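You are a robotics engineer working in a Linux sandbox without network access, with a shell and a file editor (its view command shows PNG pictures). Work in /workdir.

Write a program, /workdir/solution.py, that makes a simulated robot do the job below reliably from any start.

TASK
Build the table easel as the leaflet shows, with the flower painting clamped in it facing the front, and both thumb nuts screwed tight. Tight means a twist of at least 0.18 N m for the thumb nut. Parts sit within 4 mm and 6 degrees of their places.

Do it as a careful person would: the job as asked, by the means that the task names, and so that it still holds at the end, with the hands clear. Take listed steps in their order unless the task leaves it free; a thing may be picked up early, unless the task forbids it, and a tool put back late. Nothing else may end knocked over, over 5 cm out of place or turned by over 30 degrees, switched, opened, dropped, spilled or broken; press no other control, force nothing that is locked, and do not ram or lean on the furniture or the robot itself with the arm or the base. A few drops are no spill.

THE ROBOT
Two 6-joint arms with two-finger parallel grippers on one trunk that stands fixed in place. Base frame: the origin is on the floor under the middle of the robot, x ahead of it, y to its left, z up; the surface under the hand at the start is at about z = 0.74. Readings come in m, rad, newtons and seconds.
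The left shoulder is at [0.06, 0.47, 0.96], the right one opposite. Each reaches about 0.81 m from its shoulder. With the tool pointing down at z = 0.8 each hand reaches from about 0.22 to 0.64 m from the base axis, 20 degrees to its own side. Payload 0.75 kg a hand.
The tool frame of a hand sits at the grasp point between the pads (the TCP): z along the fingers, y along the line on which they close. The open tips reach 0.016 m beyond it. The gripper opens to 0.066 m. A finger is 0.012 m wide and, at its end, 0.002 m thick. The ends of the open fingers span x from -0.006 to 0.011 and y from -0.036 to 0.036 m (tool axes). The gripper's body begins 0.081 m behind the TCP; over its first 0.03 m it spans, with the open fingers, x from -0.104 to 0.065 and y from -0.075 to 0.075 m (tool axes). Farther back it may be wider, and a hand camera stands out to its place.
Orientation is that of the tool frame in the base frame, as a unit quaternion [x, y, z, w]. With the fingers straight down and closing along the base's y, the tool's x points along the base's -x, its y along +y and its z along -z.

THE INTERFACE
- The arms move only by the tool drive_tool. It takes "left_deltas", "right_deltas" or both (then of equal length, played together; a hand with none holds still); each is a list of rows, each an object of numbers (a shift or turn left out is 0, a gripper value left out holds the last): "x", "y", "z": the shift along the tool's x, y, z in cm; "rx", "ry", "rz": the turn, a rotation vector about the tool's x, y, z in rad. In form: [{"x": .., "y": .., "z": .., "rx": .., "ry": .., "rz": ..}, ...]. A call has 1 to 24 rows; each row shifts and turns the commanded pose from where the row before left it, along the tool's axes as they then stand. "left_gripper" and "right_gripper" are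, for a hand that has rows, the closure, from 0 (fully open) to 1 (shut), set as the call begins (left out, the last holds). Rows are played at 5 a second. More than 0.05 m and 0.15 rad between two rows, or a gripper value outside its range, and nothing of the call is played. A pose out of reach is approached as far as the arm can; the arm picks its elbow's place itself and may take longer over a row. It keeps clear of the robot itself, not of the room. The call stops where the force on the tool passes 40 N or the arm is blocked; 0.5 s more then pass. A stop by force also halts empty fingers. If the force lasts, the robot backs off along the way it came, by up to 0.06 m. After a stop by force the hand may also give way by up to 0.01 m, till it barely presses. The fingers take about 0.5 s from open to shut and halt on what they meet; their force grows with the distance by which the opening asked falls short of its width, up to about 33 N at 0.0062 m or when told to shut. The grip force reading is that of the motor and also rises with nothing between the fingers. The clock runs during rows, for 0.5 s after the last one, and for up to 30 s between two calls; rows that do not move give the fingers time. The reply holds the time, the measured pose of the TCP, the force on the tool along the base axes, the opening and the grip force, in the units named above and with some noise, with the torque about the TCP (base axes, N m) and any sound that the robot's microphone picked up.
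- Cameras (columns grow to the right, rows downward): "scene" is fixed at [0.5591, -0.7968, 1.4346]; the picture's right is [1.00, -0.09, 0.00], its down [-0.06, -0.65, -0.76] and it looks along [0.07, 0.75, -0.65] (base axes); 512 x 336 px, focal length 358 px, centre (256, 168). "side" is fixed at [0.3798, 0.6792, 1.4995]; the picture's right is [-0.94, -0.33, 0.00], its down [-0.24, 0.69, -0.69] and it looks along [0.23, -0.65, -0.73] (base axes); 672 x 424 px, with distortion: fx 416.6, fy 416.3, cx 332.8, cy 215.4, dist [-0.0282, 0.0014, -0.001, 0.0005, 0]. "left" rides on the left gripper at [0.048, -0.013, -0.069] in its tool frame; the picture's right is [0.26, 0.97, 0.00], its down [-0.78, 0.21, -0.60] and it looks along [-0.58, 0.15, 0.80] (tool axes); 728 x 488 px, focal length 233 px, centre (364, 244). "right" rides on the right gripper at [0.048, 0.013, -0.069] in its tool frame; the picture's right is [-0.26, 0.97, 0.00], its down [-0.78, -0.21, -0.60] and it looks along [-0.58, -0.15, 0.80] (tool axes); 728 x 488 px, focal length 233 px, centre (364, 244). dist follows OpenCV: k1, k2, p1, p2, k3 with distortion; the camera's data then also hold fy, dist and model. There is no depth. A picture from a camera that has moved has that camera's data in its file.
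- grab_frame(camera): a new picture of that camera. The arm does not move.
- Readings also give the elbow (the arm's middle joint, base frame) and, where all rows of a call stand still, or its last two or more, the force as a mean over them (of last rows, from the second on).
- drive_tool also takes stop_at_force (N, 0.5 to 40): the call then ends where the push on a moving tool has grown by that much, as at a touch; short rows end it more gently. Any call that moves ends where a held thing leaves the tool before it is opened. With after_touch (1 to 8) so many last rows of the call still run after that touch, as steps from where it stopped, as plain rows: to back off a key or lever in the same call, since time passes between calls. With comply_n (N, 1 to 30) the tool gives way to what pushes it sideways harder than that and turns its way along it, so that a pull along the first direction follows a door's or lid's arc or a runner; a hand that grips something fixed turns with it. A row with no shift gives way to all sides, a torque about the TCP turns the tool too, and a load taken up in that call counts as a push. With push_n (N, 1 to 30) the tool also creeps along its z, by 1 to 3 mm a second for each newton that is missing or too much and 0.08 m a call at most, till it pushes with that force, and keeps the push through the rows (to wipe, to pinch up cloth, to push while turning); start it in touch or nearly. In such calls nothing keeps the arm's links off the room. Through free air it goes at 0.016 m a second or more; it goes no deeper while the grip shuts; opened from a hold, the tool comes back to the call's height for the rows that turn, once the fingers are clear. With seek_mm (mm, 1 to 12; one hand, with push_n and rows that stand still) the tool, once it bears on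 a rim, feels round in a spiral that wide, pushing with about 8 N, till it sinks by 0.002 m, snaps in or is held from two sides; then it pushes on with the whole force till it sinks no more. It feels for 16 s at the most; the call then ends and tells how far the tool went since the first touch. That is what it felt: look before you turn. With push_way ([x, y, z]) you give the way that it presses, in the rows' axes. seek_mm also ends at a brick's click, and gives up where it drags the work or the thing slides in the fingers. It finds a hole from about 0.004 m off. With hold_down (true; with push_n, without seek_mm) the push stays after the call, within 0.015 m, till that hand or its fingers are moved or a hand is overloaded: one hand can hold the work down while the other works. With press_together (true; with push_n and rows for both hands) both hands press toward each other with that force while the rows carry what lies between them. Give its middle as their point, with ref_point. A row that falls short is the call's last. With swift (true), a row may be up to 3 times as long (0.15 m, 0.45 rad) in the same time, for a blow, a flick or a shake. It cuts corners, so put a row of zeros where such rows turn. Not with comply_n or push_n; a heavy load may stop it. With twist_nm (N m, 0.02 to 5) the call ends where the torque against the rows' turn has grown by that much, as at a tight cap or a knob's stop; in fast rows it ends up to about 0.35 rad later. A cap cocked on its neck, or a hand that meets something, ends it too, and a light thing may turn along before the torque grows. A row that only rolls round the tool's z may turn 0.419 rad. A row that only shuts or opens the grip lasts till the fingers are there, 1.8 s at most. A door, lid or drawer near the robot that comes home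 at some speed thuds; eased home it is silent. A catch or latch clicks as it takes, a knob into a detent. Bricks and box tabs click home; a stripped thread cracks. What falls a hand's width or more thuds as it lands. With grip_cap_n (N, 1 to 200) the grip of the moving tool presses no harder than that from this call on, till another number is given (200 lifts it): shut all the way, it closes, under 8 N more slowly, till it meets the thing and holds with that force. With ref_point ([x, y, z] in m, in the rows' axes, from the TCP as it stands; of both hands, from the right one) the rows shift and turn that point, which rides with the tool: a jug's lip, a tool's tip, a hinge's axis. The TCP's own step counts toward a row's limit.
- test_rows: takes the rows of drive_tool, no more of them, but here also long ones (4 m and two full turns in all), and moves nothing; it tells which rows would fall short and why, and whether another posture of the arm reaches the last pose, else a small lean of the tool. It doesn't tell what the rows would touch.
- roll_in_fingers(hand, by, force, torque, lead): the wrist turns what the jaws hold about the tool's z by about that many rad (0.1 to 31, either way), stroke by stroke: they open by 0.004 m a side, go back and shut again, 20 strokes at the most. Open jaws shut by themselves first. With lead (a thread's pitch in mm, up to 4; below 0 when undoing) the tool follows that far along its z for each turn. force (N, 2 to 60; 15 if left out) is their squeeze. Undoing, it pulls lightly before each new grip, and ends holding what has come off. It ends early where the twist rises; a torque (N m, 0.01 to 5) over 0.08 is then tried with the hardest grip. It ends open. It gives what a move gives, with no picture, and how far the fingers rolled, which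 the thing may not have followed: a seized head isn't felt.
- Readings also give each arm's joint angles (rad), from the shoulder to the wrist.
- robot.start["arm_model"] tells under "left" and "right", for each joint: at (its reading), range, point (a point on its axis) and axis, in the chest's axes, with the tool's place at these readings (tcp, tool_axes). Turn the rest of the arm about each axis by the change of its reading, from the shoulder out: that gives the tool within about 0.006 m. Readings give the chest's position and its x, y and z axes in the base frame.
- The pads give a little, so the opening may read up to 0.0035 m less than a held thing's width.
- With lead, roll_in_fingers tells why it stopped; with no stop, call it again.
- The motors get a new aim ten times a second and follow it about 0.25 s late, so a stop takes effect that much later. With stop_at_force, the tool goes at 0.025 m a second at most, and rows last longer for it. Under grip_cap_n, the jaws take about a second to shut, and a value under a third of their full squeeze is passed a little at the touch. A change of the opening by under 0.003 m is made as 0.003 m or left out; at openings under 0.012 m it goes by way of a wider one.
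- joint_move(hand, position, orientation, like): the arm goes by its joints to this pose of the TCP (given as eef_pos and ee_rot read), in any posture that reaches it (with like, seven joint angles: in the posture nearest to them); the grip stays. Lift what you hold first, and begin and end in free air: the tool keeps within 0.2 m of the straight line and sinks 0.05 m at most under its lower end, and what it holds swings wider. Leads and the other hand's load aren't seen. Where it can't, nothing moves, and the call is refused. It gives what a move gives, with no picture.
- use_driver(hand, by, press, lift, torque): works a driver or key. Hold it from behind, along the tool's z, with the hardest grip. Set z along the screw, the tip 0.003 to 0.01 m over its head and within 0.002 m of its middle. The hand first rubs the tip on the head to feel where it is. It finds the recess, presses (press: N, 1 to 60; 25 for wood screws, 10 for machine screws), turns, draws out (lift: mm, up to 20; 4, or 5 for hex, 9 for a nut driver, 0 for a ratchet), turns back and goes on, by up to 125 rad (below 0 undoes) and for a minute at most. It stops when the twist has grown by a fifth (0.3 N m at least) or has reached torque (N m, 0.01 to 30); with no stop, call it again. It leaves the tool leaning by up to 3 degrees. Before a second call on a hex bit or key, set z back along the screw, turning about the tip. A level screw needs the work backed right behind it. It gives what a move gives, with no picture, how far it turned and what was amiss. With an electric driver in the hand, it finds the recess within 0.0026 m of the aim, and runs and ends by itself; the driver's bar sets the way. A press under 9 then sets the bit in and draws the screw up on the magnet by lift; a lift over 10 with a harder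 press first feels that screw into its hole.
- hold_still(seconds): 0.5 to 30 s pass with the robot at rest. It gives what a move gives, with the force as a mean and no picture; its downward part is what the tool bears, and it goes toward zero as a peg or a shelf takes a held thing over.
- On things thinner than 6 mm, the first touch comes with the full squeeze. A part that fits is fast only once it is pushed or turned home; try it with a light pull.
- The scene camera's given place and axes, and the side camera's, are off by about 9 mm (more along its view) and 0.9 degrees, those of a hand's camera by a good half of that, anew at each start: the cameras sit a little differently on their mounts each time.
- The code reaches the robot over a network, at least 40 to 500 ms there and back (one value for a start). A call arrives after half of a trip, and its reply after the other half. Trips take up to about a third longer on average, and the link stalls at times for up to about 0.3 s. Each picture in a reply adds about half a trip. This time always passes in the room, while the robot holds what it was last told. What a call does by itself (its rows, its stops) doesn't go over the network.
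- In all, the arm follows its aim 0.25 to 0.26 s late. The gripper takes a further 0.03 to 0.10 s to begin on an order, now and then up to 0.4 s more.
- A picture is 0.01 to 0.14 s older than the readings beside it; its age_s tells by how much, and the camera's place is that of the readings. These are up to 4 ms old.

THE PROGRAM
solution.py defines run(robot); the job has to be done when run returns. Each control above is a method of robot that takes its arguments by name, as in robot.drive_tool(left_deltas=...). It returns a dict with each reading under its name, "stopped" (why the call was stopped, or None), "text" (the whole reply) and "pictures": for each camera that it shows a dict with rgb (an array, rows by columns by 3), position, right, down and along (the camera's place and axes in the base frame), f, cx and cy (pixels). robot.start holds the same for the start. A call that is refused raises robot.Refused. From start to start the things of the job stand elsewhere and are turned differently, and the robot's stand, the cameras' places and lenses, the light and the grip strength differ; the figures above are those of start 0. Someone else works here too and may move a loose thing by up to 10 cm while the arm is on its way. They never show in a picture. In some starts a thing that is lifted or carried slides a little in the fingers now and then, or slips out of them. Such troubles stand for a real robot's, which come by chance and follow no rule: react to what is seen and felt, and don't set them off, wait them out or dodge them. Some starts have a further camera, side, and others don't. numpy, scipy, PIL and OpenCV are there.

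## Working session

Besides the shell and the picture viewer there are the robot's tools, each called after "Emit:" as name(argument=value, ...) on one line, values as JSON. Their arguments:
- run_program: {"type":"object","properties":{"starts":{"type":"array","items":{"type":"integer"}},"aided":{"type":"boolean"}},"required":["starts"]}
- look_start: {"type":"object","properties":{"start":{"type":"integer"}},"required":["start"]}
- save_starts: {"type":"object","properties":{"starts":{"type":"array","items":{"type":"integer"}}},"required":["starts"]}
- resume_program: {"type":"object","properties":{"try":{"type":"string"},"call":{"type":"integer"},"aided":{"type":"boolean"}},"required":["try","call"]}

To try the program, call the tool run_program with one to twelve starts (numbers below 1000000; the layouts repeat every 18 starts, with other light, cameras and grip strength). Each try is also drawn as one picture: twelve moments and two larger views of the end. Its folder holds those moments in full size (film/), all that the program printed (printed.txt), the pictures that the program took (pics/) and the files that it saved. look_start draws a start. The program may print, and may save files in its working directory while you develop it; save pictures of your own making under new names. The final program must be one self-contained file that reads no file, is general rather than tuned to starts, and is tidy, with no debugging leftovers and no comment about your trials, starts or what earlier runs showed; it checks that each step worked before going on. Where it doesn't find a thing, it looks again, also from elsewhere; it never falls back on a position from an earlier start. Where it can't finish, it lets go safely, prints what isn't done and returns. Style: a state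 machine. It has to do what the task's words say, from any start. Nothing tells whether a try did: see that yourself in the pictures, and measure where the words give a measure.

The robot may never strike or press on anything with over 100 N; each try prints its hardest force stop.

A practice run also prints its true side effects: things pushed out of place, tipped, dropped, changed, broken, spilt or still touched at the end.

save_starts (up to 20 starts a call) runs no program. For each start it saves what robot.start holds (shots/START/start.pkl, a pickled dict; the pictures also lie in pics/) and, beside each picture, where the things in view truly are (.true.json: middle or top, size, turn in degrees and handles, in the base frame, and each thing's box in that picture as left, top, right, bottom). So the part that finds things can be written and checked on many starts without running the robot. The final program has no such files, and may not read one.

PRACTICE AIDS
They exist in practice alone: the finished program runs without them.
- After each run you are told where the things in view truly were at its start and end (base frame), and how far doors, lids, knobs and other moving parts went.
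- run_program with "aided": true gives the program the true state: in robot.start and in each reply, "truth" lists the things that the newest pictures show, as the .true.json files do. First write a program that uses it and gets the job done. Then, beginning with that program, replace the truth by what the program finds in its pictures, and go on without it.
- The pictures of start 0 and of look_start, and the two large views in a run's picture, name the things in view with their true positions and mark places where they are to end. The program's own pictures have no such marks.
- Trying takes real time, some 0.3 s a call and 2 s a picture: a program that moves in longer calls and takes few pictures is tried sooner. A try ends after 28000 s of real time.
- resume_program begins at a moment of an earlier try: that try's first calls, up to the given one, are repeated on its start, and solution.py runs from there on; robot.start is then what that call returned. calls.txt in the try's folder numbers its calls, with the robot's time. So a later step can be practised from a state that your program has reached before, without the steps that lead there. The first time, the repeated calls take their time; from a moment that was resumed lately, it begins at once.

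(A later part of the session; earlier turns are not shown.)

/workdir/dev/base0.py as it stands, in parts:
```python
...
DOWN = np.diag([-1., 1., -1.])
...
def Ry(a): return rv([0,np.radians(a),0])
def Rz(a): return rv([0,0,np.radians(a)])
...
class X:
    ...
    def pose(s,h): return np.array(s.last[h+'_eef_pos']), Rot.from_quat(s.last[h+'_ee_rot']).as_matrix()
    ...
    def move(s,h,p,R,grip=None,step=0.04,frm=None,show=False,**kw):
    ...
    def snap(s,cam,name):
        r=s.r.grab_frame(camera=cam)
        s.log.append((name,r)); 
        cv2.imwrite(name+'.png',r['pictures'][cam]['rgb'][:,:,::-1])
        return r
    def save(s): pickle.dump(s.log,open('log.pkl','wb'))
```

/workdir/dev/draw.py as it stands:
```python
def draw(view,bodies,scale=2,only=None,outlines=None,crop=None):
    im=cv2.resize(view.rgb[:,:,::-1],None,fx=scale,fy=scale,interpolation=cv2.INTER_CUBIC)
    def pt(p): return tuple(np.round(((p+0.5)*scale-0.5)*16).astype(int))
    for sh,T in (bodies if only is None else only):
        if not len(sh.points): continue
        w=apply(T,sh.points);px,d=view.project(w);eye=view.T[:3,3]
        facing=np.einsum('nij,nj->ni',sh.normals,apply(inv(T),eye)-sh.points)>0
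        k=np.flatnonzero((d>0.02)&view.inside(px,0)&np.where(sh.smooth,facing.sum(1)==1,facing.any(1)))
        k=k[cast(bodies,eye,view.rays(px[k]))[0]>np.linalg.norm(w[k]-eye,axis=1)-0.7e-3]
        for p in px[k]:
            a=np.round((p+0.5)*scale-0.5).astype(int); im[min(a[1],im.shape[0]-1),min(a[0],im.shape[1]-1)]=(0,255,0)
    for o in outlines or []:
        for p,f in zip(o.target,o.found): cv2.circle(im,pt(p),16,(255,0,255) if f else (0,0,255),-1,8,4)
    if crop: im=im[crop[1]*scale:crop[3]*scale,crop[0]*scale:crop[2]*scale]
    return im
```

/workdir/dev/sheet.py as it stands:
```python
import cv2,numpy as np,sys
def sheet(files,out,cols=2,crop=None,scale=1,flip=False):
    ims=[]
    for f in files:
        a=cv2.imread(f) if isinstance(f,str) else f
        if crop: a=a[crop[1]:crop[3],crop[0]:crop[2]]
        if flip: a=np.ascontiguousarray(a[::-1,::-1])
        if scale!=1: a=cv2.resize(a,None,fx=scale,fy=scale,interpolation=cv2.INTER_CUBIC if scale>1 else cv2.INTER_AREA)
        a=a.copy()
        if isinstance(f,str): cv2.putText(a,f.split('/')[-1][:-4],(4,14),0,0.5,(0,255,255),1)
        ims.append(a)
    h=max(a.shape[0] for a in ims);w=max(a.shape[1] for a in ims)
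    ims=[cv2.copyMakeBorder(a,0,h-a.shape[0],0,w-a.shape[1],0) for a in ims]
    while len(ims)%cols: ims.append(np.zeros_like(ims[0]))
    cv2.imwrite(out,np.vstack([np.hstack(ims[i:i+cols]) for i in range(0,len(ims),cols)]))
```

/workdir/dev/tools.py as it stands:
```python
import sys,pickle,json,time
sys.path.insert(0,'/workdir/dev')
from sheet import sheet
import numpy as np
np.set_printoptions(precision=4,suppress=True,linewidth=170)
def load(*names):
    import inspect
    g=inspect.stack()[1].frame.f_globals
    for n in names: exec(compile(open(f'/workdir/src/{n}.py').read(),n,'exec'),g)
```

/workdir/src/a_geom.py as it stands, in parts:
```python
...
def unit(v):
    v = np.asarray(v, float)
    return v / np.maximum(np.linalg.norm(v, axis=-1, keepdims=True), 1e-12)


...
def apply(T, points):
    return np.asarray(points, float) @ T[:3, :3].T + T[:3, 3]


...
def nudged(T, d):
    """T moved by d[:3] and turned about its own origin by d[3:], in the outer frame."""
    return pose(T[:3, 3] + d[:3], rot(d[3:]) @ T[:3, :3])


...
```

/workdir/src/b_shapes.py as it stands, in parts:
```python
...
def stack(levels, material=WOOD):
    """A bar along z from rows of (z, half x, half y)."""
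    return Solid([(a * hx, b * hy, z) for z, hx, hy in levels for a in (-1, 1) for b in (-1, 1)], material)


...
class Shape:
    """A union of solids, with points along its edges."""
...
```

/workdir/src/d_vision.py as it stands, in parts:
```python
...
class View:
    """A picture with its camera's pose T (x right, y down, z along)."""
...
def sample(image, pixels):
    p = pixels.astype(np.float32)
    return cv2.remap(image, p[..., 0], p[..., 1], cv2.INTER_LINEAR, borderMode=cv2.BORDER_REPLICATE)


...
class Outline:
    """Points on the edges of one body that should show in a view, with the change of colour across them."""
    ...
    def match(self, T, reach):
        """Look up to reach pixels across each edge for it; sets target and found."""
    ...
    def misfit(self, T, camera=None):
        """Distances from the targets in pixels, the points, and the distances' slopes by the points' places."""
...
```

```bash
cd /workdir && cat > dev/e1.py <<'EOF'
def run(robot):
    x=X(robot)
    i=0
    def go(h,p,R,grip=None,cams=None):
        nonlocal i
        x.move(h,p,R,frm=x.pose(h),grip=grip)
        for c in cams or [h]:
            r=x.snap(c,'a%d'%i); r['reading']=x.last; i+=1
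    x.log.append(('start',robot.start))
    go('left',[0.35,0.45,1.05],DOWN)
    for p,R in [([0.45,-0.05,0.98],DOWN),([0.5,-0.02,0.9],Rz(20)@DOWN),([0.5,0.0,0.88],Rz(60)@Ry(-15)@DOWN),([0.45,0.02,0.88],Rz(20)@Ry(-30)@DOWN),([0.45,-0.04,0.86],Rz(60)@Ry(-45)@DOWN),([0.48,-0.07,0.85],Rz(90)@Ry(-40)@DOWN),
                ([0.45,-0.02,0.95],Rz(45)@Ry(-45)@DOWN@Rz(90)),([0.45,-0.02,0.95],Rz(45)@Ry(-45)@DOWN@Rz(160)),([0.42,-0.02,0.93],Rz(45)@Ry(-75)@DOWN@Rz(160)),([0.42,-0.02,0.93],Rz(45)@Ry(-60)@DOWN@Rz(80)),([0.45,-0.02,0.95],Rz(45)@Ry(-30)@DOWN),([0.45,-0.02,0.95],Rz(45)@Ry(-45)@DOWN@Rz(-90)),([0.45,-0.02,0.95],Rz(45)@Ry(-45)@DOWN@Rz(-160)),
                ([0.45,-0.1,0.95],Rz(45)@Ry(-20)@DOWN@Rz(-70)),([0.45,-0.22,0.92],DOWN),([0.47,-0.32,0.84],DOWN),([0.47,-0.13,0.84],DOWN),([0.47,-0.22,0.86],Rz(90)@DOWN),([0.47,-0.33,0.84],Rz(90)@Ry(-35)@DOWN),([0.36,-0.18,0.86],Ry(-25)@DOWN),([0.35,-0.35,1.05],DOWN)]:
        go('right',p,R)
    for p,R in [([0.45,0.33,0.98],DOWN),([0.38,0.33,0.86],DOWN),([0.36,0.39,0.83],DOWN),([0.44,0.39,0.84],DOWN),([0.44,0.27,0.84],DOWN),([0.34,0.33,0.86],Ry(-35)@DOWN),([0.40,0.40,0.95],Rz(-45)@Ry(-15)@DOWN),([0.38,0.44,0.85],Rz(-80)@Ry(-35)@DOWN),([0.42,0.46,0.83],Rz(-80)@Ry(-48)@DOWN),([0.46,0.47,0.83],Rz(-80)@Ry(-48)@DOWN),([0.53,0.48,0.87],Rz(-80)@Ry(-35)@DOWN),([0.50,0.42,0.98],Rz(-80)@Ry(-15)@DOWN),
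       ([0.53,0.33,0.97],Rz(-90)@DOWN),([0.5,0.12,0.95],Rz(-45)@DOWN),([0.49,0.12,0.84],Rz(-30)@DOWN),([0.49,0.14,0.85],Rz(-80)@Ry(-30)@DOWN),([0.42,0.12,0.86],Rz(-30)@Ry(-40)@DOWN),([0.45,0.1,0.95],Rz(-45)@Ry(-45)@DOWN@Rz(90)),([0.45,0.1,0.95],Rz(-45)@Ry(-45)@DOWN@Rz(160)),([0.45,0.1,0.95],Rz(-45)@Ry(-45)@DOWN@Rz(20)),([0.45,0.1,0.95],Rz(-45)@Ry(-45)@DOWN@Rz(-90)),([0.45,0.1,0.95],Rz(-45)@Ry(-45)@DOWN@Rz(-160)),([0.42,0.2,1.0],Rz(-45)@Ry(-25)@DOWN@Rz(-45)),([0.4,0.3,1.05],DOWN)]:
        go('left',p,R)
    x.save()
EOF
cat dev/base0.py dev/e1.py > solution.py
```

```text
(no output)
```

Emit:
run_program(starts=[7,25], aided=true)

```text
start 7: the program ran to its end; ended at 113 s after 92 calls; force stops 0; side effects: none; picture: runs/007_start7/film.png
truly, at the start (base frame, m): easel upright middle [0.437, -0.217, 0.763], turned -179.0 degrees; stop pin middle [0.34, -0.133, 0.767], turned 177.0 degrees; easel upright middle [0.501, -0.216, 0.763], turned -179.0 degrees; stop pin middle [0.556, -0.184, 0.757], turned 32.0 degrees; easel ledge middle [0.349, 0.332, 0.761], turned -91.0 degrees; flower painting middle [0.545, 0.328, 0.808], turned -91.0 degrees; canvas clamp middle [0.43, 0.331, 0.757], turned -91.0 degrees; head rail middle [0.496, 0.329, 0.755], turned -91.0 degrees; thumb nut middle [0.382, -0.23, 0.756], turned 49.0 degrees; thumb nut middle [0.381, -0.357, 0.756], turned -18.0 degrees; upright board middle [0.429, -0.217, 0.754], turned -89.0 degrees; easel base middle [0.494, 0.045, 0.765], turned -90.0 degrees; rail board middle [0.44, 0.33, 0.754], turned -91.0 degrees; violet bottle cap middle [0.631, -0.084, 0.746], turned -21.0 degrees; white bottle cap middle [0.659, -0.019, 0.746], turned 77.0 degrees
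truly, at the end (base frame, m): easel upright middle [0.437, -0.217, 0.763], turned -179.0 degrees; stop pin middle [0.34, -0.133, 0.767], turned 177.0 degrees; easel upright middle [0.501, -0.216, 0.763], turned -179.0 degrees; stop pin middle [0.556, -0.184, 0.757], turned 32.0 degrees; easel ledge middle [0.349, 0.332, 0.761], turned -91.0 degrees; flower painting middle [0.545, 0.328, 0.808], turned -91.0 degrees; canvas clamp middle [0.43, 0.331, 0.757], turned -91.0 degrees; head rail middle [0.496, 0.329, 0.755], turned -91.0 degrees; thumb nut middle [0.382, -0.23, 0.756], turned 49.0 degrees; thumb nut middle [0.381, -0.357, 0.756], turned -18.0 degrees; rail board middle [0.44, 0.33, 0.754], turned -91.0 degrees; upright board middle [0.429, -0.217, 0.754], turned -89.0 degrees; cork ring middle [0.644, 0.275, 0.744], turned 90.0 degrees; easel base middle [0.494, 0.045, 0.765], turned -90.0 degrees; cork ring middle [0.659, 0.355, 0.744], turned 90.0 degrees; violet print cap middle [0.659, 0.185, 0.746], turned -90.0 degrees
-2.6 -2.7 -5. ] [0.2292 0.573  0.2292] F [2.0, -0.7, -1.2] op 0.066 None []
left t 64.3 to [0.44 0.39 0.84] err [-3.3  0.4  1.9] [-0.1146 -0.4584 -0.3438] F [-2.5, 0.2, -0.4] op 0.066 None []
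left t 66.0 to [0.44 0.27 0.84] err [ 2.2  1.9 -0.1] [0.3438 0.3438 0.    ] F [-2.7, 2.3, 0.3] op 0.066 None []
left t 68.0 to [0.34 0.33 0.86] err [ 4.4 -0.6 -1.9] [-0.31   -0.0224  0.9832] F [1.7, -1.3, -0.2] op 0.066 None []
left t 70.4 to [0.4  0.4  0.95] err [-6.2 -2.2 -1.3] [-0.1509 -0.0523 -0.9961] F [-2.0, -1.1, 0.0] op 0.066 None []
left t 72.5 to [0.38 0.44 0.85] err [ 3.4 -1.7  4.7] [ 0.0884 -0.3355 -0.0251] F [-1.9, -1.0, 1.6] op 0.066 None []
left t 73.7 to [0.42 0.46 0.83] err [-2.  -0.4 -0.1] [0.0538 0.2426 0.1101] F [-1.4, -0.3, 1.7] op 0.066 None []
left t 75.0 to [0.46 0.47 0.83] err [ 1.2  2.6 -0.6] [-0.5619 -0.1829  0.2801] F [-2.5, -0.8, 0.2] op 0.066 None []
left t 76.6 to [0.53 0.48 0.87] err [ 0.1  0.  -1.5] [-0.2161  0.2053 -0.1177] F [-3.4, 0.5, -0.2] op 0.066 None []
left t 78.3 to [0.5  0.42 0.98] err [ -1.2  -2.9 -12. ] [ 0.1132  1.3966 -0.1151] F [0.2, 0.6, -1.9] op 0.066 None []
left t 79.8 to [0.53 0.33 0.97] err [ 0.7  0.3 10.3] [ 0.3241 -1.2966 -0.3241] F [-4.3, 2.1, -0.3] op 0.066 None []
left t 82.3 to [0.5  0.12 0.95] err [ 2.9  2.9 -1.2] [ 0.8906 -0.2449 -0.0282] F [-6.3, 4.0, -1.1] op 0.066 None []
left t 83.8 to [0.49 0.12 0.84] err [ 1.7  2.8 -3.6] [0.5316 0.2134 0.3438] F [2.9, -2.8, -0.3] op 0.066 None []
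left t 86.3 to [0.49 0.14 0.85] err [-3.2 -5.1 -5.8] [-0.0009  0.6196 -0.1696] F [4.2, -3.5, -1.3] op 0.066 None []
left t 88.7 to [0.42 0.12 0.86] err [3.6 0.6 1.1] [-0.5148 -0.5174  0.5243] F [2.6, -2.2, -0.7] op 0.066 None []
left t 92.3 to [0.45 0.1  0.95] err [-6.7  1.2 -7. ] [ 1.0006  0.5736 -0.4258] F [0.1, 0.0, -1.4] op 0.066 None []
left t 95.2 to [0.45 0.1  0.95] err [-0.4  0.2  1.2] [-0.2415  0.2592 -0.0294] F [0.1, -0.3, -2.0] op 0.066 None []
left t 99.9 to [0.45 0.1  0.95] err [ 2.8 -0.1  5.5] [-0.062  -0.9834 -0.6242] F [0.2, -0.4, -0.2] op 0.066 None []
left t 103.8 to [0.45 0.1  0.95] err [2.9 0.9 5.1] [-0.1252 -0.2758  0.2836] F [-1.2, 1.5, 0.9] op 0.066 None []
left t 106.7 to [0.45 0.1  0.95] err [ 2.4 -1.1  5.5] [-0.8034 -0.4087  0.1606] F [-0.2, 0.0, 1.1] op 0.066 None []
left t 110.9 to [0.42 0.2  1.  ] err [ -4.2  -1.  -12.8] [0.4541 1.6648 0.8666] F [-0.3, -0.8, -1.4] op 0.066 None []
left t 112.6 to [0.4  0.3  1.05] err [-0.6 -0.4  6. ] [-1.0313 -1.0313 -0.3438] F [-2.5, 0.7, -1.3] op 0.066 None []

start 25: the program ran to its end; ended at 115 s after 92 calls; force stops 0; side effects: none; picture: runs/007_start25/film.png
truly, at the start (base frame, m): easel upright middle [0.437, -0.217, 0.763], turned -179.0 degrees; stop pin middle [0.34, -0.133, 0.767], turned 177.0 degrees; easel upright middle [0.501, -0.216, 0.763], turned -179.0 degrees; stop pin middle [0.556, -0.184, 0.757], turned 32.0 degrees; easel ledge middle [0.349, 0.332, 0.761], turned -91.0 degrees; flower painting middle [0.545, 0.328, 0.808], turned -91.0 degrees; canvas clamp middle [0.43, 0.331, 0.757], turned -91.0 degrees; head rail middle [0.496, 0.329, 0.755], turned -91.0 degrees; thumb nut middle [0.382, -0.23, 0.756], turned 49.0 degrees; thumb nut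 middle [0.381, -0.357, 0.756], turned -18.0 degrees; upright board middle [0.429, -0.217, 0.754], turned -89.0 degrees; easel base middle [0.494, 0.045, 0.765], turned -90.0 degrees; rail board middle [0.44, 0.33, 0.754], turned -91.0 degrees; violet bottle cap middle [0.631, -0.084, 0.746], turned -21.0 degrees; violet print cap middle [0.659, 0.185, 0.746], turned -90.0 degrees; cork ring middle [0.644, 0.275, 0.744], turned 90.0 degrees
truly, at the end (base frame, m): easel upright middle [0.437, -0.217, 0.763], turned -179.0 degrees; stop pin middle [0.34, -0.133, 0.767], turned 177.0 degrees; easel upright middle [0.501, -0.216, 0.763], turned -179.0 degrees; stop pin middle [0.556, -0.184, 0.757], turned 32.0 degrees; easel ledge middle [0.349, 0.332, 0.761], turned -91.0 degrees; flower painting middle [0.545, 0.328, 0.808], turned -91.0 degrees; canvas clamp middle [0.43, 0.331, 0.757], turned -91.0 degrees; head rail middle [0.496, 0.329, 0.755], turned -91.0 degrees; thumb nut middle [0.382, -0.23, 0.756], turned 49.0 degrees; thumb nut middle [0.381, -0.357, 0.756], turned -18.0 degrees; rail board middle [0.44, 0.33, 0.754], turned -91.0 degrees; upright board middle [0.429, -0.217, 0.754], turned -89.0 degrees; cork ring middle [0.644, 0.275, 0.744], turned 90.0 degrees; easel base middle [0.494, 0.045, 0.765], turned -90.0 degrees; cork ring middle [0.659, 0.355, 0.744], turned 90.0 degrees; violet print cap middle [0.659, 0.185, 0.746], turned -90.0 degrees
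 [-0.3 -3.6 -2.7] [ 0.3438  0.3438 -0.1146] F [2.7, -0.6, -0.7] op 0.066 None []
left t 65.5 to [0.44 0.39 0.84] err [-5.   1.5  0.9] [-0.1146  0.1146  0.1146] F [-3.3, -0.3, -0.4] op 0.066 None []
left t 67.3 to [0.44 0.27 0.84] err [0.4 6.1 2.3] [ 0.1146 -0.1146 -0.1146] F [-3.8, 1.5, 0.3] op 0.066 None []
left t 69.2 to [0.34 0.33 0.86] err [ 4.1 -0.1 -3.6] [-0.3504 -0.0224  0.7303] F [3.1, -1.1, -1.1] op 0.066 None []
left t 71.5 to [0.4  0.4  0.95] err [-6.1 -5.8 -1.4] [ 0.0768 -0.2372 -0.4417] F [-2.7, 0.3, -0.9] op 0.066 None []
left t 73.7 to [0.38 0.44 0.85] err [ 4.1 -2.   1.7] [-0.1059  0.1128 -0.1749] F [-0.9, -1.3, 0.0] op 0.066 None []
left t 75.0 to [0.42 0.46 0.83] err [-0.6  0.8  0.7] [ 0.2912 -0.0176 -0.1264] F [-1.4, -1.6, 0.9] op 0.066 None []
left t 76.4 to [0.46 0.47 0.83] err [ 1.9  2.  -1. ] [-0.1078 -0.3663  0.3801] F [-3.6, -1.0, 1.1] op 0.066 None []
left t 77.7 to [0.53 0.48 0.87] err [-3.8 -0.2 -1.8] [-0.9206  0.3234 -0.086 ] F [-2.8, -0.8, 0.6] op 0.066 None []
left t 79.5 to [0.5  0.42 0.98] err [  2.6  -0.4 -11.8] [ 0.4447  1.4146 -0.1984] F [-0.6, -0.6, -1.9] op 0.066 None []
left t 81.1 to [0.53 0.33 0.97] err [-2.8 -1.4 10.1] [ 0.3242 -0.9725 -0.1621] F [-3.9, 1.3, -1.2] op 0.066 None []
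left t 83.5 to [0.5  0.12 0.95] err [ 5.1  0.6 -1.2] [ 0.6969 -0.4126 -0.3895] F [-5.8, 4.7, -1.6] op 0.066 None []
left t 85.0 to [0.49 0.12 0.84] err [5.7 1.5 0.8] [0.0297 0.1107 0.4546] F [2.4, -1.8, 0.8] op 0.066 None []
left t 87.5 to [0.49 0.14 0.85] err [-7.1 -2.5 -9.7] [ 0.7007  0.5025 -0.2115] F [3.5, -3.3, -1.1] op 0.066 None []
left t 90.0 to [0.42 0.12 0.86] err [3.3 2.7 2.5] [-0.3452 -0.1877  0.3136] F [2.8, -2.6, -1.0] op 0.066 None []
left t 93.8 to [0.45 0.1  0.95] err [-8.  -1.1 -6.8] [ 0.7482  0.402  -0.2402] F [0.4, -0.1, -2.7] op 0.066 None []
left t 96.7 to [0.45 0.1  0.95] err [0.8 0.3 2. ] [-0.3242  0.076   0.1211] F [-0.5, 0.2, -1.4] op 0.066 None []
left t 101.4 to [0.45 0.1  0.95] err [3.6 0.1 5.1] [-0.0497 -1.072  -0.1473] F [1.6, -0.4, 0.6] op 0.066 None []
left t 105.4 to [0.45 0.1  0.95] err [ 1.6 -0.6  4. ] [-0.3112 -0.3807 -0.0839] F [0.4, -1.4, 0.8] op 0.066 None []
left t 108.6 to [0.45 0.1  0.95] err [-0.3  0.6  0.6] [-0.5229  0.3123  0.2314] F [1.0, -1.1, 0.5] op 0.066 None []
left t 112.8 to [0.42 0.2  1.  ] err [-1.9 -1.7 -6.8] [0.2062 1.0945 0.2129] F [1.7, -0.8, 0.2] op 0.066 None []
left t 114.5 to [0.4  0.3  1.05] err [-3.9  0.   2.5] [-0.4584 -0.6875 -0.2292] F [-1.9, 0.8, -1.4] op 0.066 None []
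```

```bash
cd /workdir; ls runs
```

```text
002_start7
003_start7
004_start7
005_start7
006_start7
007_start25
007_start7
```

```bash
cd /workdir && cat > dev/models.py <<'EOF'
P0=dict(plate=16,bx0=-12,bx1=32,ux=10,sy=60,shx=7.6,shy=11.6,
  ltx=19,lh=26,lfl=14,lfx=-22,lbx=-4,lhx=7.8,lhy=11.8,lx0=-32,lsy=60,
  cx0=-32,chx=7.8,chy=11.8,csy=60,cz=8,clip=-22,
  hr=3.5,hsy=60,
  uw=232,ut=10,utx=4,uty=7,ub=6,ubx=5.8,uby=9.6,usr=2.5,uh=48,uhr=3.2)
def slotted(x0,x1,half,z,hx,hy,sy,xc=0):
    s=[box((x0,xc-hx),(-half,half),z)] if x0<xc-hx-0.01 else []
    s+=[box((xc+hx,x1),(-half,half),z)]
    return s+[box((max(x0,xc-hx),xc+hx),y,z) for y in((-half,-sy-hy),(-sy+hy,sy-hy),(sy+hy,half))]
def make(name,P):
    globals().update(P)
    if name=='base': return Shape([box((-70,70),(-100,100),(0,plate))]+slotted(bx0,bx1,100,(plate,P.get('btop',51)),shx,shy,sy,ux))
    if name=='ledge': return Shape(slotted(lx0,ltx,105,(0,lfl),lhx,lhy,lsy)+slotted(lbx,ltx,105,(lfl,lh),lhx,lhy,lsy)+[box((lx0,lfx),(-105,105),(lfl,P.get('lfh',26)))])
    if name=='clamp': return Shape(slotted(cx0,P.get('cx1',19),83,(cz,18),chx,chy,csy)+slotted(P.get('cbx',-4),P.get('cx1',19),83,(0,cz),chx,chy,csy)+[box((cx0,clip),(-83,83),(0,cz))])
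    if name=='rail': return Shape([box((-11,11),(-83,83),(0,14))]+[rod([(13.99,hr),(14.02,hr)],HOLE,(0,s*hsy)) for s in(-1,1)])
    if name=='painting': return Shape([box((-7.5,7.5),(-85,85),(0,120),WHITE)])
    if name=='upright': return Shape([stack([(0,ubx,uby),(ub,7,11),(uw-ut,7,11),(uw,utx,uty)]),rod([(uw,usr),(253,usr),(255,usr*0.5)],STEEL),rod([(-7.02,uhr),(7.02,uhr)],HOLE,(0,uh),axis=0)])
    if name=='uboard': return Shape([box((-100,100),(-140,140),(0,8),BOARD)])
    if name=='rboard': return Shape([box((-122,122),(-115,115),(0,8),BOARD)])
EOF
cat > dev/ba.py <<'EOF'
from tools import *
load('a_geom','b_shapes','d_vision')
exec(open('/workdir/dev/draw.py').read());exec(open('/workdir/dev/models.py').read())
def truth_pose(t):
    c=np.array(t['centre']);n=t['name'];yaw=t['yaw']*DEG
    if n=='easel upright':
        R=rot(Z*(yaw+np.pi))@np.column_stack([-Z,X,-Y]); return 'upright',pose(c-R[:,2]*0.1275,R)
    k={'easel base':'base','easel ledge':'ledge','canvas clamp':'clamp','head rail':'rail','flower painting':'painting','upright board':'uboard','rail board':'rboard'}.get(n)
    if k is None: return None,None
    R=rot(Z*(yaw+np.pi/2));c[2]=t['foot_top_z'][0]
    if k in('ledge','clamp'): c=c+R[:,0]*0.0065
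    return k,pose(c,R)
def finger_mask(views):
    med=np.median([v.image[:,:,0] for v in views],axis=0)
    m=(med<62).astype(np.uint8)
    m[:150]=0
    m=cv2.morphologyEx(m,cv2.MORPH_CLOSE,np.ones((25,25),np.uint8))
    return cv2.dilate(m,np.ones((13,13),np.uint8))>0
def outlines(v,B,mask,**k):
    O=[]
    for j,(sh,T) in enumerate(B):
        o=Outline(v,sh,T,B,**k)
        if not len(o): continue
        ok=~mask[o.pixel[:,1].astype(int),o.pixel[:,0].astype(int)]
        for a in('index','points','pixel','normal','change'): setattr(o,a,getattr(o,a)[ok])
        o.j=j
        if len(o)>3: O.append(o)
    return O
def coarse(v,B,mask):
    O=outlines(v,B,mask,spacing=10,most=60)
    W=np.vstack([apply(B[o.j][1],o.points) for o in O]);n=np.vstack([o.normal for o in O]);ch=np.vstack([o.change for o in O])
    im=cv2.GaussianBlur(v.image,(0,0),2.5);gx=cv2.Sobel(im,cv2.CV_32F,1,0)/8;gy=cv2.Sobel(im,cv2.CV_32F,0,1)/8
    g=np.arange(-8,8.1,1.0)*DEG
    H=np.array(np.meshgrid(g,g,np.arange(-6,6.1,1.5)*DEG)).reshape(3,-1).T
    c=apply(inv(v.T),W);Rs=Rotation.from_rotvec(H).as_matrix()
    c=np.einsum('hji,nj->hni',Rs,c);px=c[...,:2]/c[...,2:]*v.f+v.centre
    s=np.einsum('hnc,nc->hn',sample(gx,px)*n[:,:1]+sample(gy,px)*n[:,1:],unit(ch))
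    s=np.clip(s/6,-0.3,1).mean(1);k=s.argmax()
    v.T=v.T@pose(R=Rs[k]);return s[k]
def fitcam(v,B,mask,reaches=(10,8,6,4,3,2)):
    for reach in reaches:
        O=outlines(v,B,mask)
        for o in O:o.match(B[o.j][1],reach)
        for it in range(4):
            A=[];r=[];w=[]
            for o in O:
                rr,W,g=o.misfit(B[o.j][1]);A.append(-np.c_[g,np.cross(W-v.T[:3,3],g)]);r.append(rr);w.append(o.strength/(1+(rr/(0.25*reach))**2))
            A=np.vstack(A);r=np.concatenate(r);w=np.concatenate(w)
            d=-np.linalg.solve(A.T@(A*w[:,None])+np.diag([1e5]*3+[1e3]*3),A.T@(r*w));v.T=nudged(v.T,d)
    return O,r,w
def getrun(run):
    L=pickle.load(open(f'/workdir/runs/{run}/log.pkl','rb'));V=[];things={}
    for n,r in L:
        for t in r.get('truth',[]):
            k,T=truth_pose(t)
            if k: things[(k,tuple(t['centre']))]=(k,T)
        if n=='start':continue
        for c,p in r['pictures'].items():
            v=View(p);v.name=n;v.cam=c;v.reading=r.get('reading');v.T0=v.T.copy();V.append(v)
    return V,list(things.values()),L[0][1]
EOF
cat > dev/t1.py <<'EOF'
from ba import *
V,things,start=getrun('007_start7')
B=[(make(k,P0),T) for k,T in things]
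masks={c:finger_mask([v for v in V if v.cam==c]) for c in('left','right')}
ims=[]
for i in (1,4,15,22,23,32):
    v=V[i];t=time.time();s=coarse(v,B,masks[v.cam]);t1=time.time();O,r,w=fitcam(v,B,masks[v.cam]);d=gap(v.T,v.T0)
    print(v.name,s,d[:3]*1000,d[3:]/DEG,np.median(abs(r)),t1-t,time.time()-t1)
    ims.append(draw(v,B,1)[:330])
sheet(ims,'/workdir/v/a.png')
EOF
cd dev && python3 t1.py
```

```text
a1 0.5310309439351234 [  2.5858  11.9014 -11.3922] [-1.1796 -2.1259 -2.0277] 0.3934156091690221 0.1347339153289795 0.22604584693908691
a4 0.5391440184949583 [6.3638 5.5875 1.879 ] [0.1693 0.2761 0.4585] 0.8657304137384302 0.11272883415222168 0.2110443115234375
a15 0.6243600050602036 [  4.5484  13.4116 -10.6234] [-2.3841 -1.5093 -0.4078] 0.5386174280249211 0.13519978523254395 0.1646106243133545
a22 0.8733534795663467 [ 2.4252 -3.7888  0.4918] [ 1.5404  0.0342 -0.736 ] 0.29653037181345043 0.12552261352539062 0.23948192596435547
a23 0.7164197520178974 [-1.6031 -4.1297  0.7544] [ 1.2968 -0.4997 -1.4398] 0.466080960624367 0.1005241870880127 0.2574424743652344
a32 0.7002618097010755 [-6.792   0.3702 -0.424 ] [ 1.8342 -0.4838 -0.6919] 0.41730818748314596 0.0970768928527832 0.23214173316955566
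```

View /workdir/v/a.png

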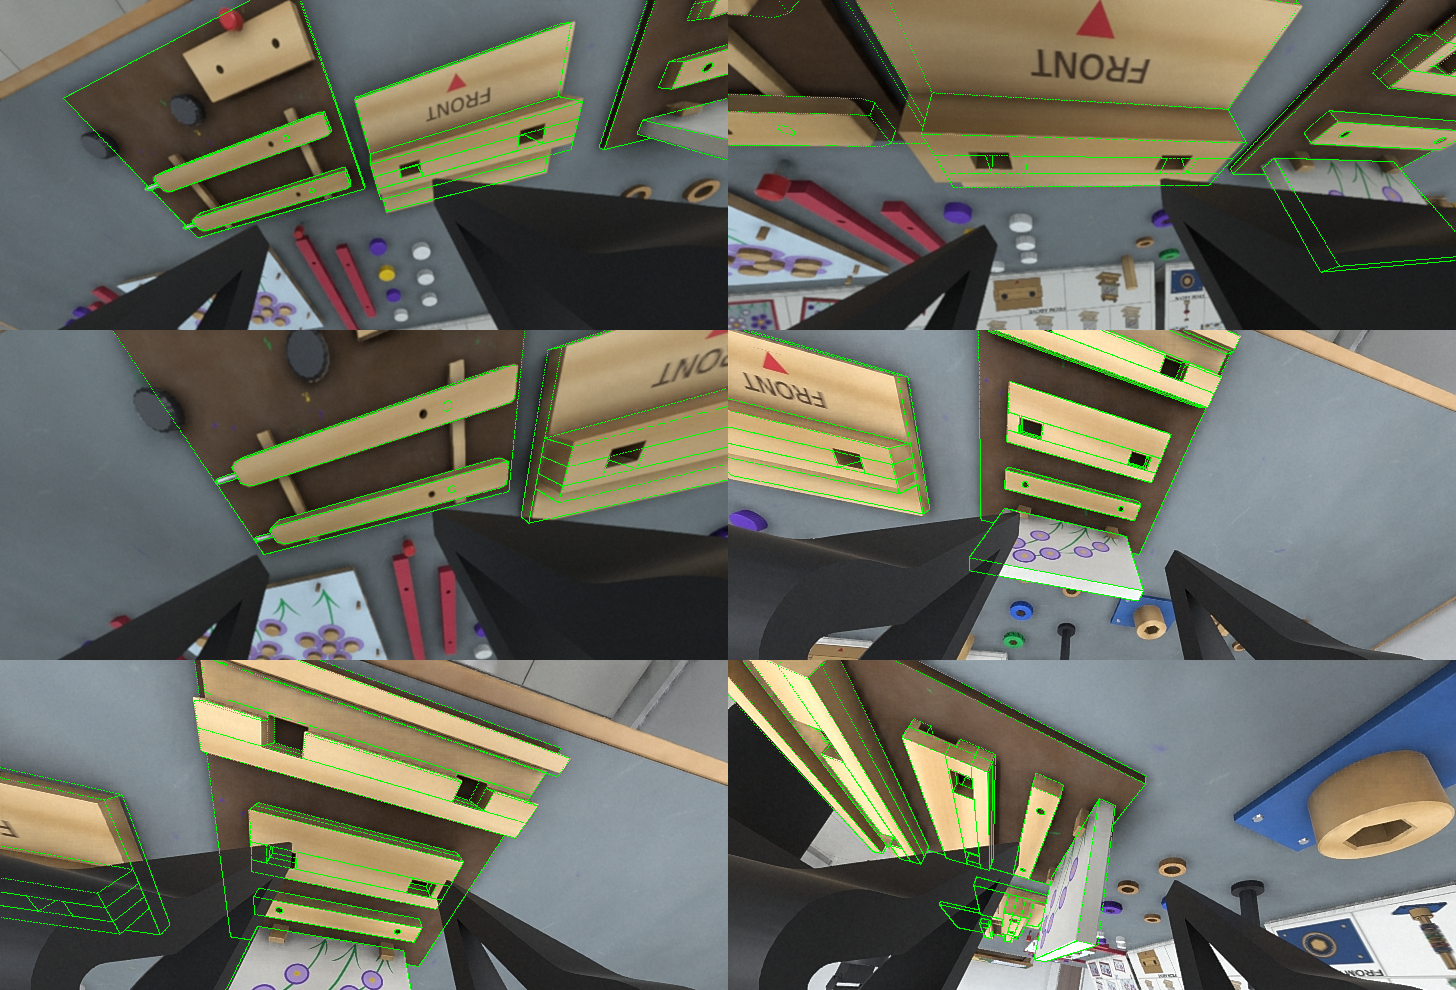

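```bash
cd /workdir/dev && python3 -c "
from sheet import *
sheet([f'/workdir/runs/007_start7/a{i}.png' for i in (30,31)],'/workdir/v/a.png',cols=1,crop=(0,0,600,230),scale=2.4)
"
```

```text
(no output)
```

View /workdir/v/a.png

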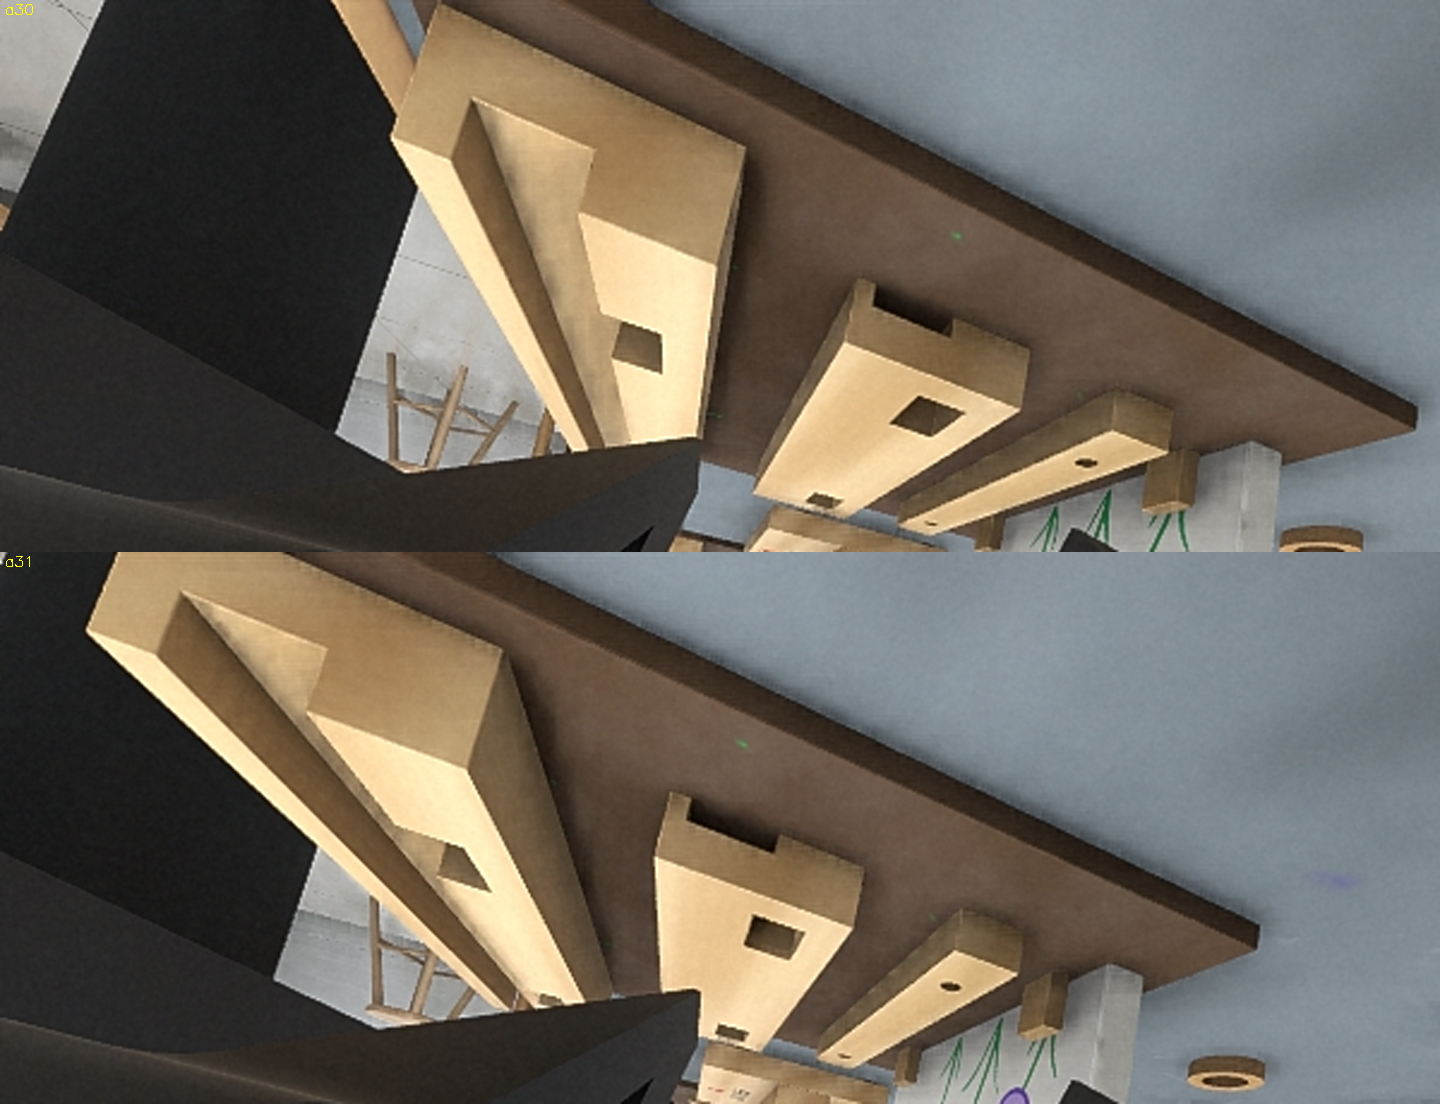

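```bash
cd /workdir/dev && cat > t2.py <<'EOF'
from ba import *
import models
P=dict(P0);P.update(uh=60,clip=-27,cz=6,cbx=-4,cx1=19,lfh=26,btop=51,bx0=-12,bx1=32,lx0=-32)
PK={'base':['plate','bx0','bx1','ux','sy','shx','shy','btop'],'ledge':['lh','lfl','lfx','lbx','lhx','lhy','lx0','ltx','lsy','lfh'],'clamp':['cx0','cx1','chx','chy','csy','cz','clip','cbx'],'rail':['hr','hsy'],'upright':['uw','ut','utx','uty','ub','ubx','uby','usr','uh','uhr']}
keys=[k for v in PK.values() for k in v]
V=[];things=None
for run in('007_start7','007_start25'):
    Vs,th,start=getrun(run);things=things or th
    masks={c:finger_mask([v for v in Vs if v.cam==c]) for c in('left','right')}
    for v in Vs:v.mask=masks[v.cam];v.run=run
    V+=Vs
S={k:make(k,P) for k,_ in things};Ts=[T for _,T in things];T0=[T.copy() for T in Ts];names=[k for k,_ in things]
B=lambda:[(S[k],T) for k,T in zip(names,Ts)]
good=[]
for v in V:
    try:
        s=coarse(v,B(),v.mask);O,r,w=fitcam(v,B(),v.mask)
        if len(r)>150:good.append(v)
    except Exception as e: print(v.name,'fail',e)
V=good;print(len(V))
fs=0.0
for reach in(6,5,4,3,3,2,2,1.5):
    n=6*len(V)+6*len(Ts)+len(keys)+3;H=np.zeros((n,n));b=np.zeros(n);ko=6*len(V)+6*len(Ts)
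    dS={k:(nm,make(nm,{**P,k:P[k]+0.01})) for nm in PK for k in PK[nm]}
    allr=[]
    for vi,v in enumerate(V):
        v.rs=[]
        for o in outlines(v,B(),v.mask):
            T=Ts[o.j];o.match(T,reach);r,W,g=o.misfit(T);w=o.strength/(1+(r/(0.3*reach))**2);sh=S[names[o.j]]
            cols=list(range(6*vi,6*vi+6))+list(range(6*len(V)+6*o.j,6*len(V)+6*o.j+6))
            A=[-np.c_[g,np.cross(W-v.T[:3,3],g)],np.c_[g,np.cross(W-T[:3,3],g)]]
            for k in PK.get(names[o.j],[]):
                e=(dS[k][1].edges-sh.edges)[sh.edge[o.index]];dp=e[:,0]+sh.share[o.index,None]*(e[:,1]-e[:,0])
                A.append(np.sum(g*(dp@T[:3,:3].T),1)[:,None]/0.01);cols.append(ko+keys.index(k))
            A.append(np.sum((o.pixel-v.centre)*o.normal,1)[:,None]/v.f);A.append(o.normal);cols+=[n-3,n-2,n-1]
            A=np.hstack(A);H[np.ix_(cols,cols)]+=A.T@(A*w[:,None]);b[cols]+=A.T@(r*w);allr.append(r[o.found]);v.rs.append(r[o.found])
    pr=np.r_[np.tile([1e3]*3+[1e2]*3,len(V)),np.tile([1e7,1e7,1e10,1e8,1e8,1e4],len(Ts)),np.full(len(keys),3.0),1,1,1]
    for j in range(len(Ts)): b[6*len(V)+6*j:6*len(V)+6*j+6]+=pr[6*len(V):6*len(V)+6]*gap(Ts[j],T0[j])
    d=-np.linalg.solve(H+np.diag(pr),b)
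    for vi,v in enumerate(V):v.T=nudged(v.T,d[6*vi:6*vi+6]);v.f+=d[-3];v.centre=v.centre+d[-2:]
    for j in range(len(Ts)):Ts[j]=nudged(Ts[j],d[6*len(V)+6*j:6*len(V)+6*j+6])
    for i,k in enumerate(keys):P[k]+=d[ko+i]
    S={k:make(k,P) for k in S}
    print(reach,np.median(abs(np.concatenate(allr))),V[0].f,V[0].centre)
print({k:round(float(P[k]),2) for k in keys})
for k,T,U in zip(names,Ts,T0):print(k,gap(T,U)[:3]*1000,gap(T,U)[3:]/DEG)
for v in V: v.med=np.median(abs(np.concatenate(v.rs)));v.n=len(np.concatenate(v.rs))
print([(v.name,round(v.med,2)) for v in V if v.med>0.3])
pickle.dump(dict(P=P,Ts=Ts,names=names,V=[dict(name=v.name,run=v.run,cam=v.cam,T=v.T,T0=v.T0,reading=v.reading,med=v.med,n=v.n) for v in V]),open('ba1.pkl','wb'))
sel=[v for v in V if v.run=='007_start7' and v.name in('a16','a17','a36','a30')]
sheet([draw(v,B(),2,crop=(100,0,500,260)) for v in sel],'/workdir/v/a.png')
EOF
time python3 t2.py
```

```text
92
6 0.4307475989069537 233.30085542874224 [363.5168 243.7389]
5 0.2550431182882894 233.12577805848707 [363.5027 243.6666]
4 0.2003718380108549 233.07010312352958 [363.507  243.6039]
3 0.18691214549792626 232.99562559903987 [363.5453 243.5124]
3 0.17859246194389813 232.95427589532238 [363.5911 243.4758]
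2 0.1724236382878777 232.9321827927083 [363.6149 243.4044]
2 0.16480316006522358 232.9380306903987 [363.6337 243.3839]
1.5 0.16191702866798405 232.93971707660188 [363.65   243.3525]
{'plate': 20.97, 'bx0': -14.9, 'bx1': 25.14, 'ux': 5.09, 'sy': 60.03, 'shx': 7.1, 'shy': 11.15, 'btop': 51.0, 'lh': 26.0, 'lfl': 13.88, 'lfx': -24.49, 'lbx': -5.94, 'lhx': 7.45, 'lhy': 11.44, 'lx0': -33.03, 'ltx': 18.09, 'lsy': 60.11, 'lfh': 26.0, 'cx0': -33.04, 'cx1': 18.12, 'chx': 7.38, 'chy': 11.35, 'csy': 60.1, 'cz': 6.04, 'clip': -28.25, 'cbx': -5.78, 'hr': 3.31, 'hsy': 60.2, 'uw': 232.21, 'ut': 6.68, 'utx': 3.62, 'uty': 7.52, 'ub': 3.05, 'ubx': 5.21, 'uby': 9.16, 'usr': 2.77, 'uh': 67.04, 'uhr': 2.87}
upright [-0.0102 -0.3692  0.0047] [-0.0024 -0.0005  0.1633]
upright [-0.0408 -0.0544  0.0005] [-0.0005 -0.001   0.2259]
ledge [0.178  0.541  0.0131] [ 0.0006 -0.0016 -0.2582]
painting [-0.3104  0.0946 -0.0032] [ 0.0006 -0.0057 -0.3108]
clamp [ 0.3604 -0.3483  0.001 ] [ 0.0007 -0.0008 -0.2808]
rail [ 0.0201  0.1557 -0.002 ] [ 0.0012 -0.0009 -0.3016]
uboard [ 0.2022 -0.2641 -0.0111] [-0.0026  0.0037  0.1798]
base [-0.1333 -0.2112  0.0084] [-0.0025 -0.0009  0.0335]
rboard [-0.266   0.4556 -0.0114] [-0.0039  0.0021 -0.279 ]
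[('a2', np.float64(0.31)), ('a3', np.float64(0.78)), ('a5', np.float64(0.3)), ('a8', np.float64(0.31)), ('a9', np.float64(0.31)), ('a16', np.float64(0.52)), ('a30', np.float64(0.31))]
real	0m57.295s
user	1m0.501s
sys	0m2.066s
```

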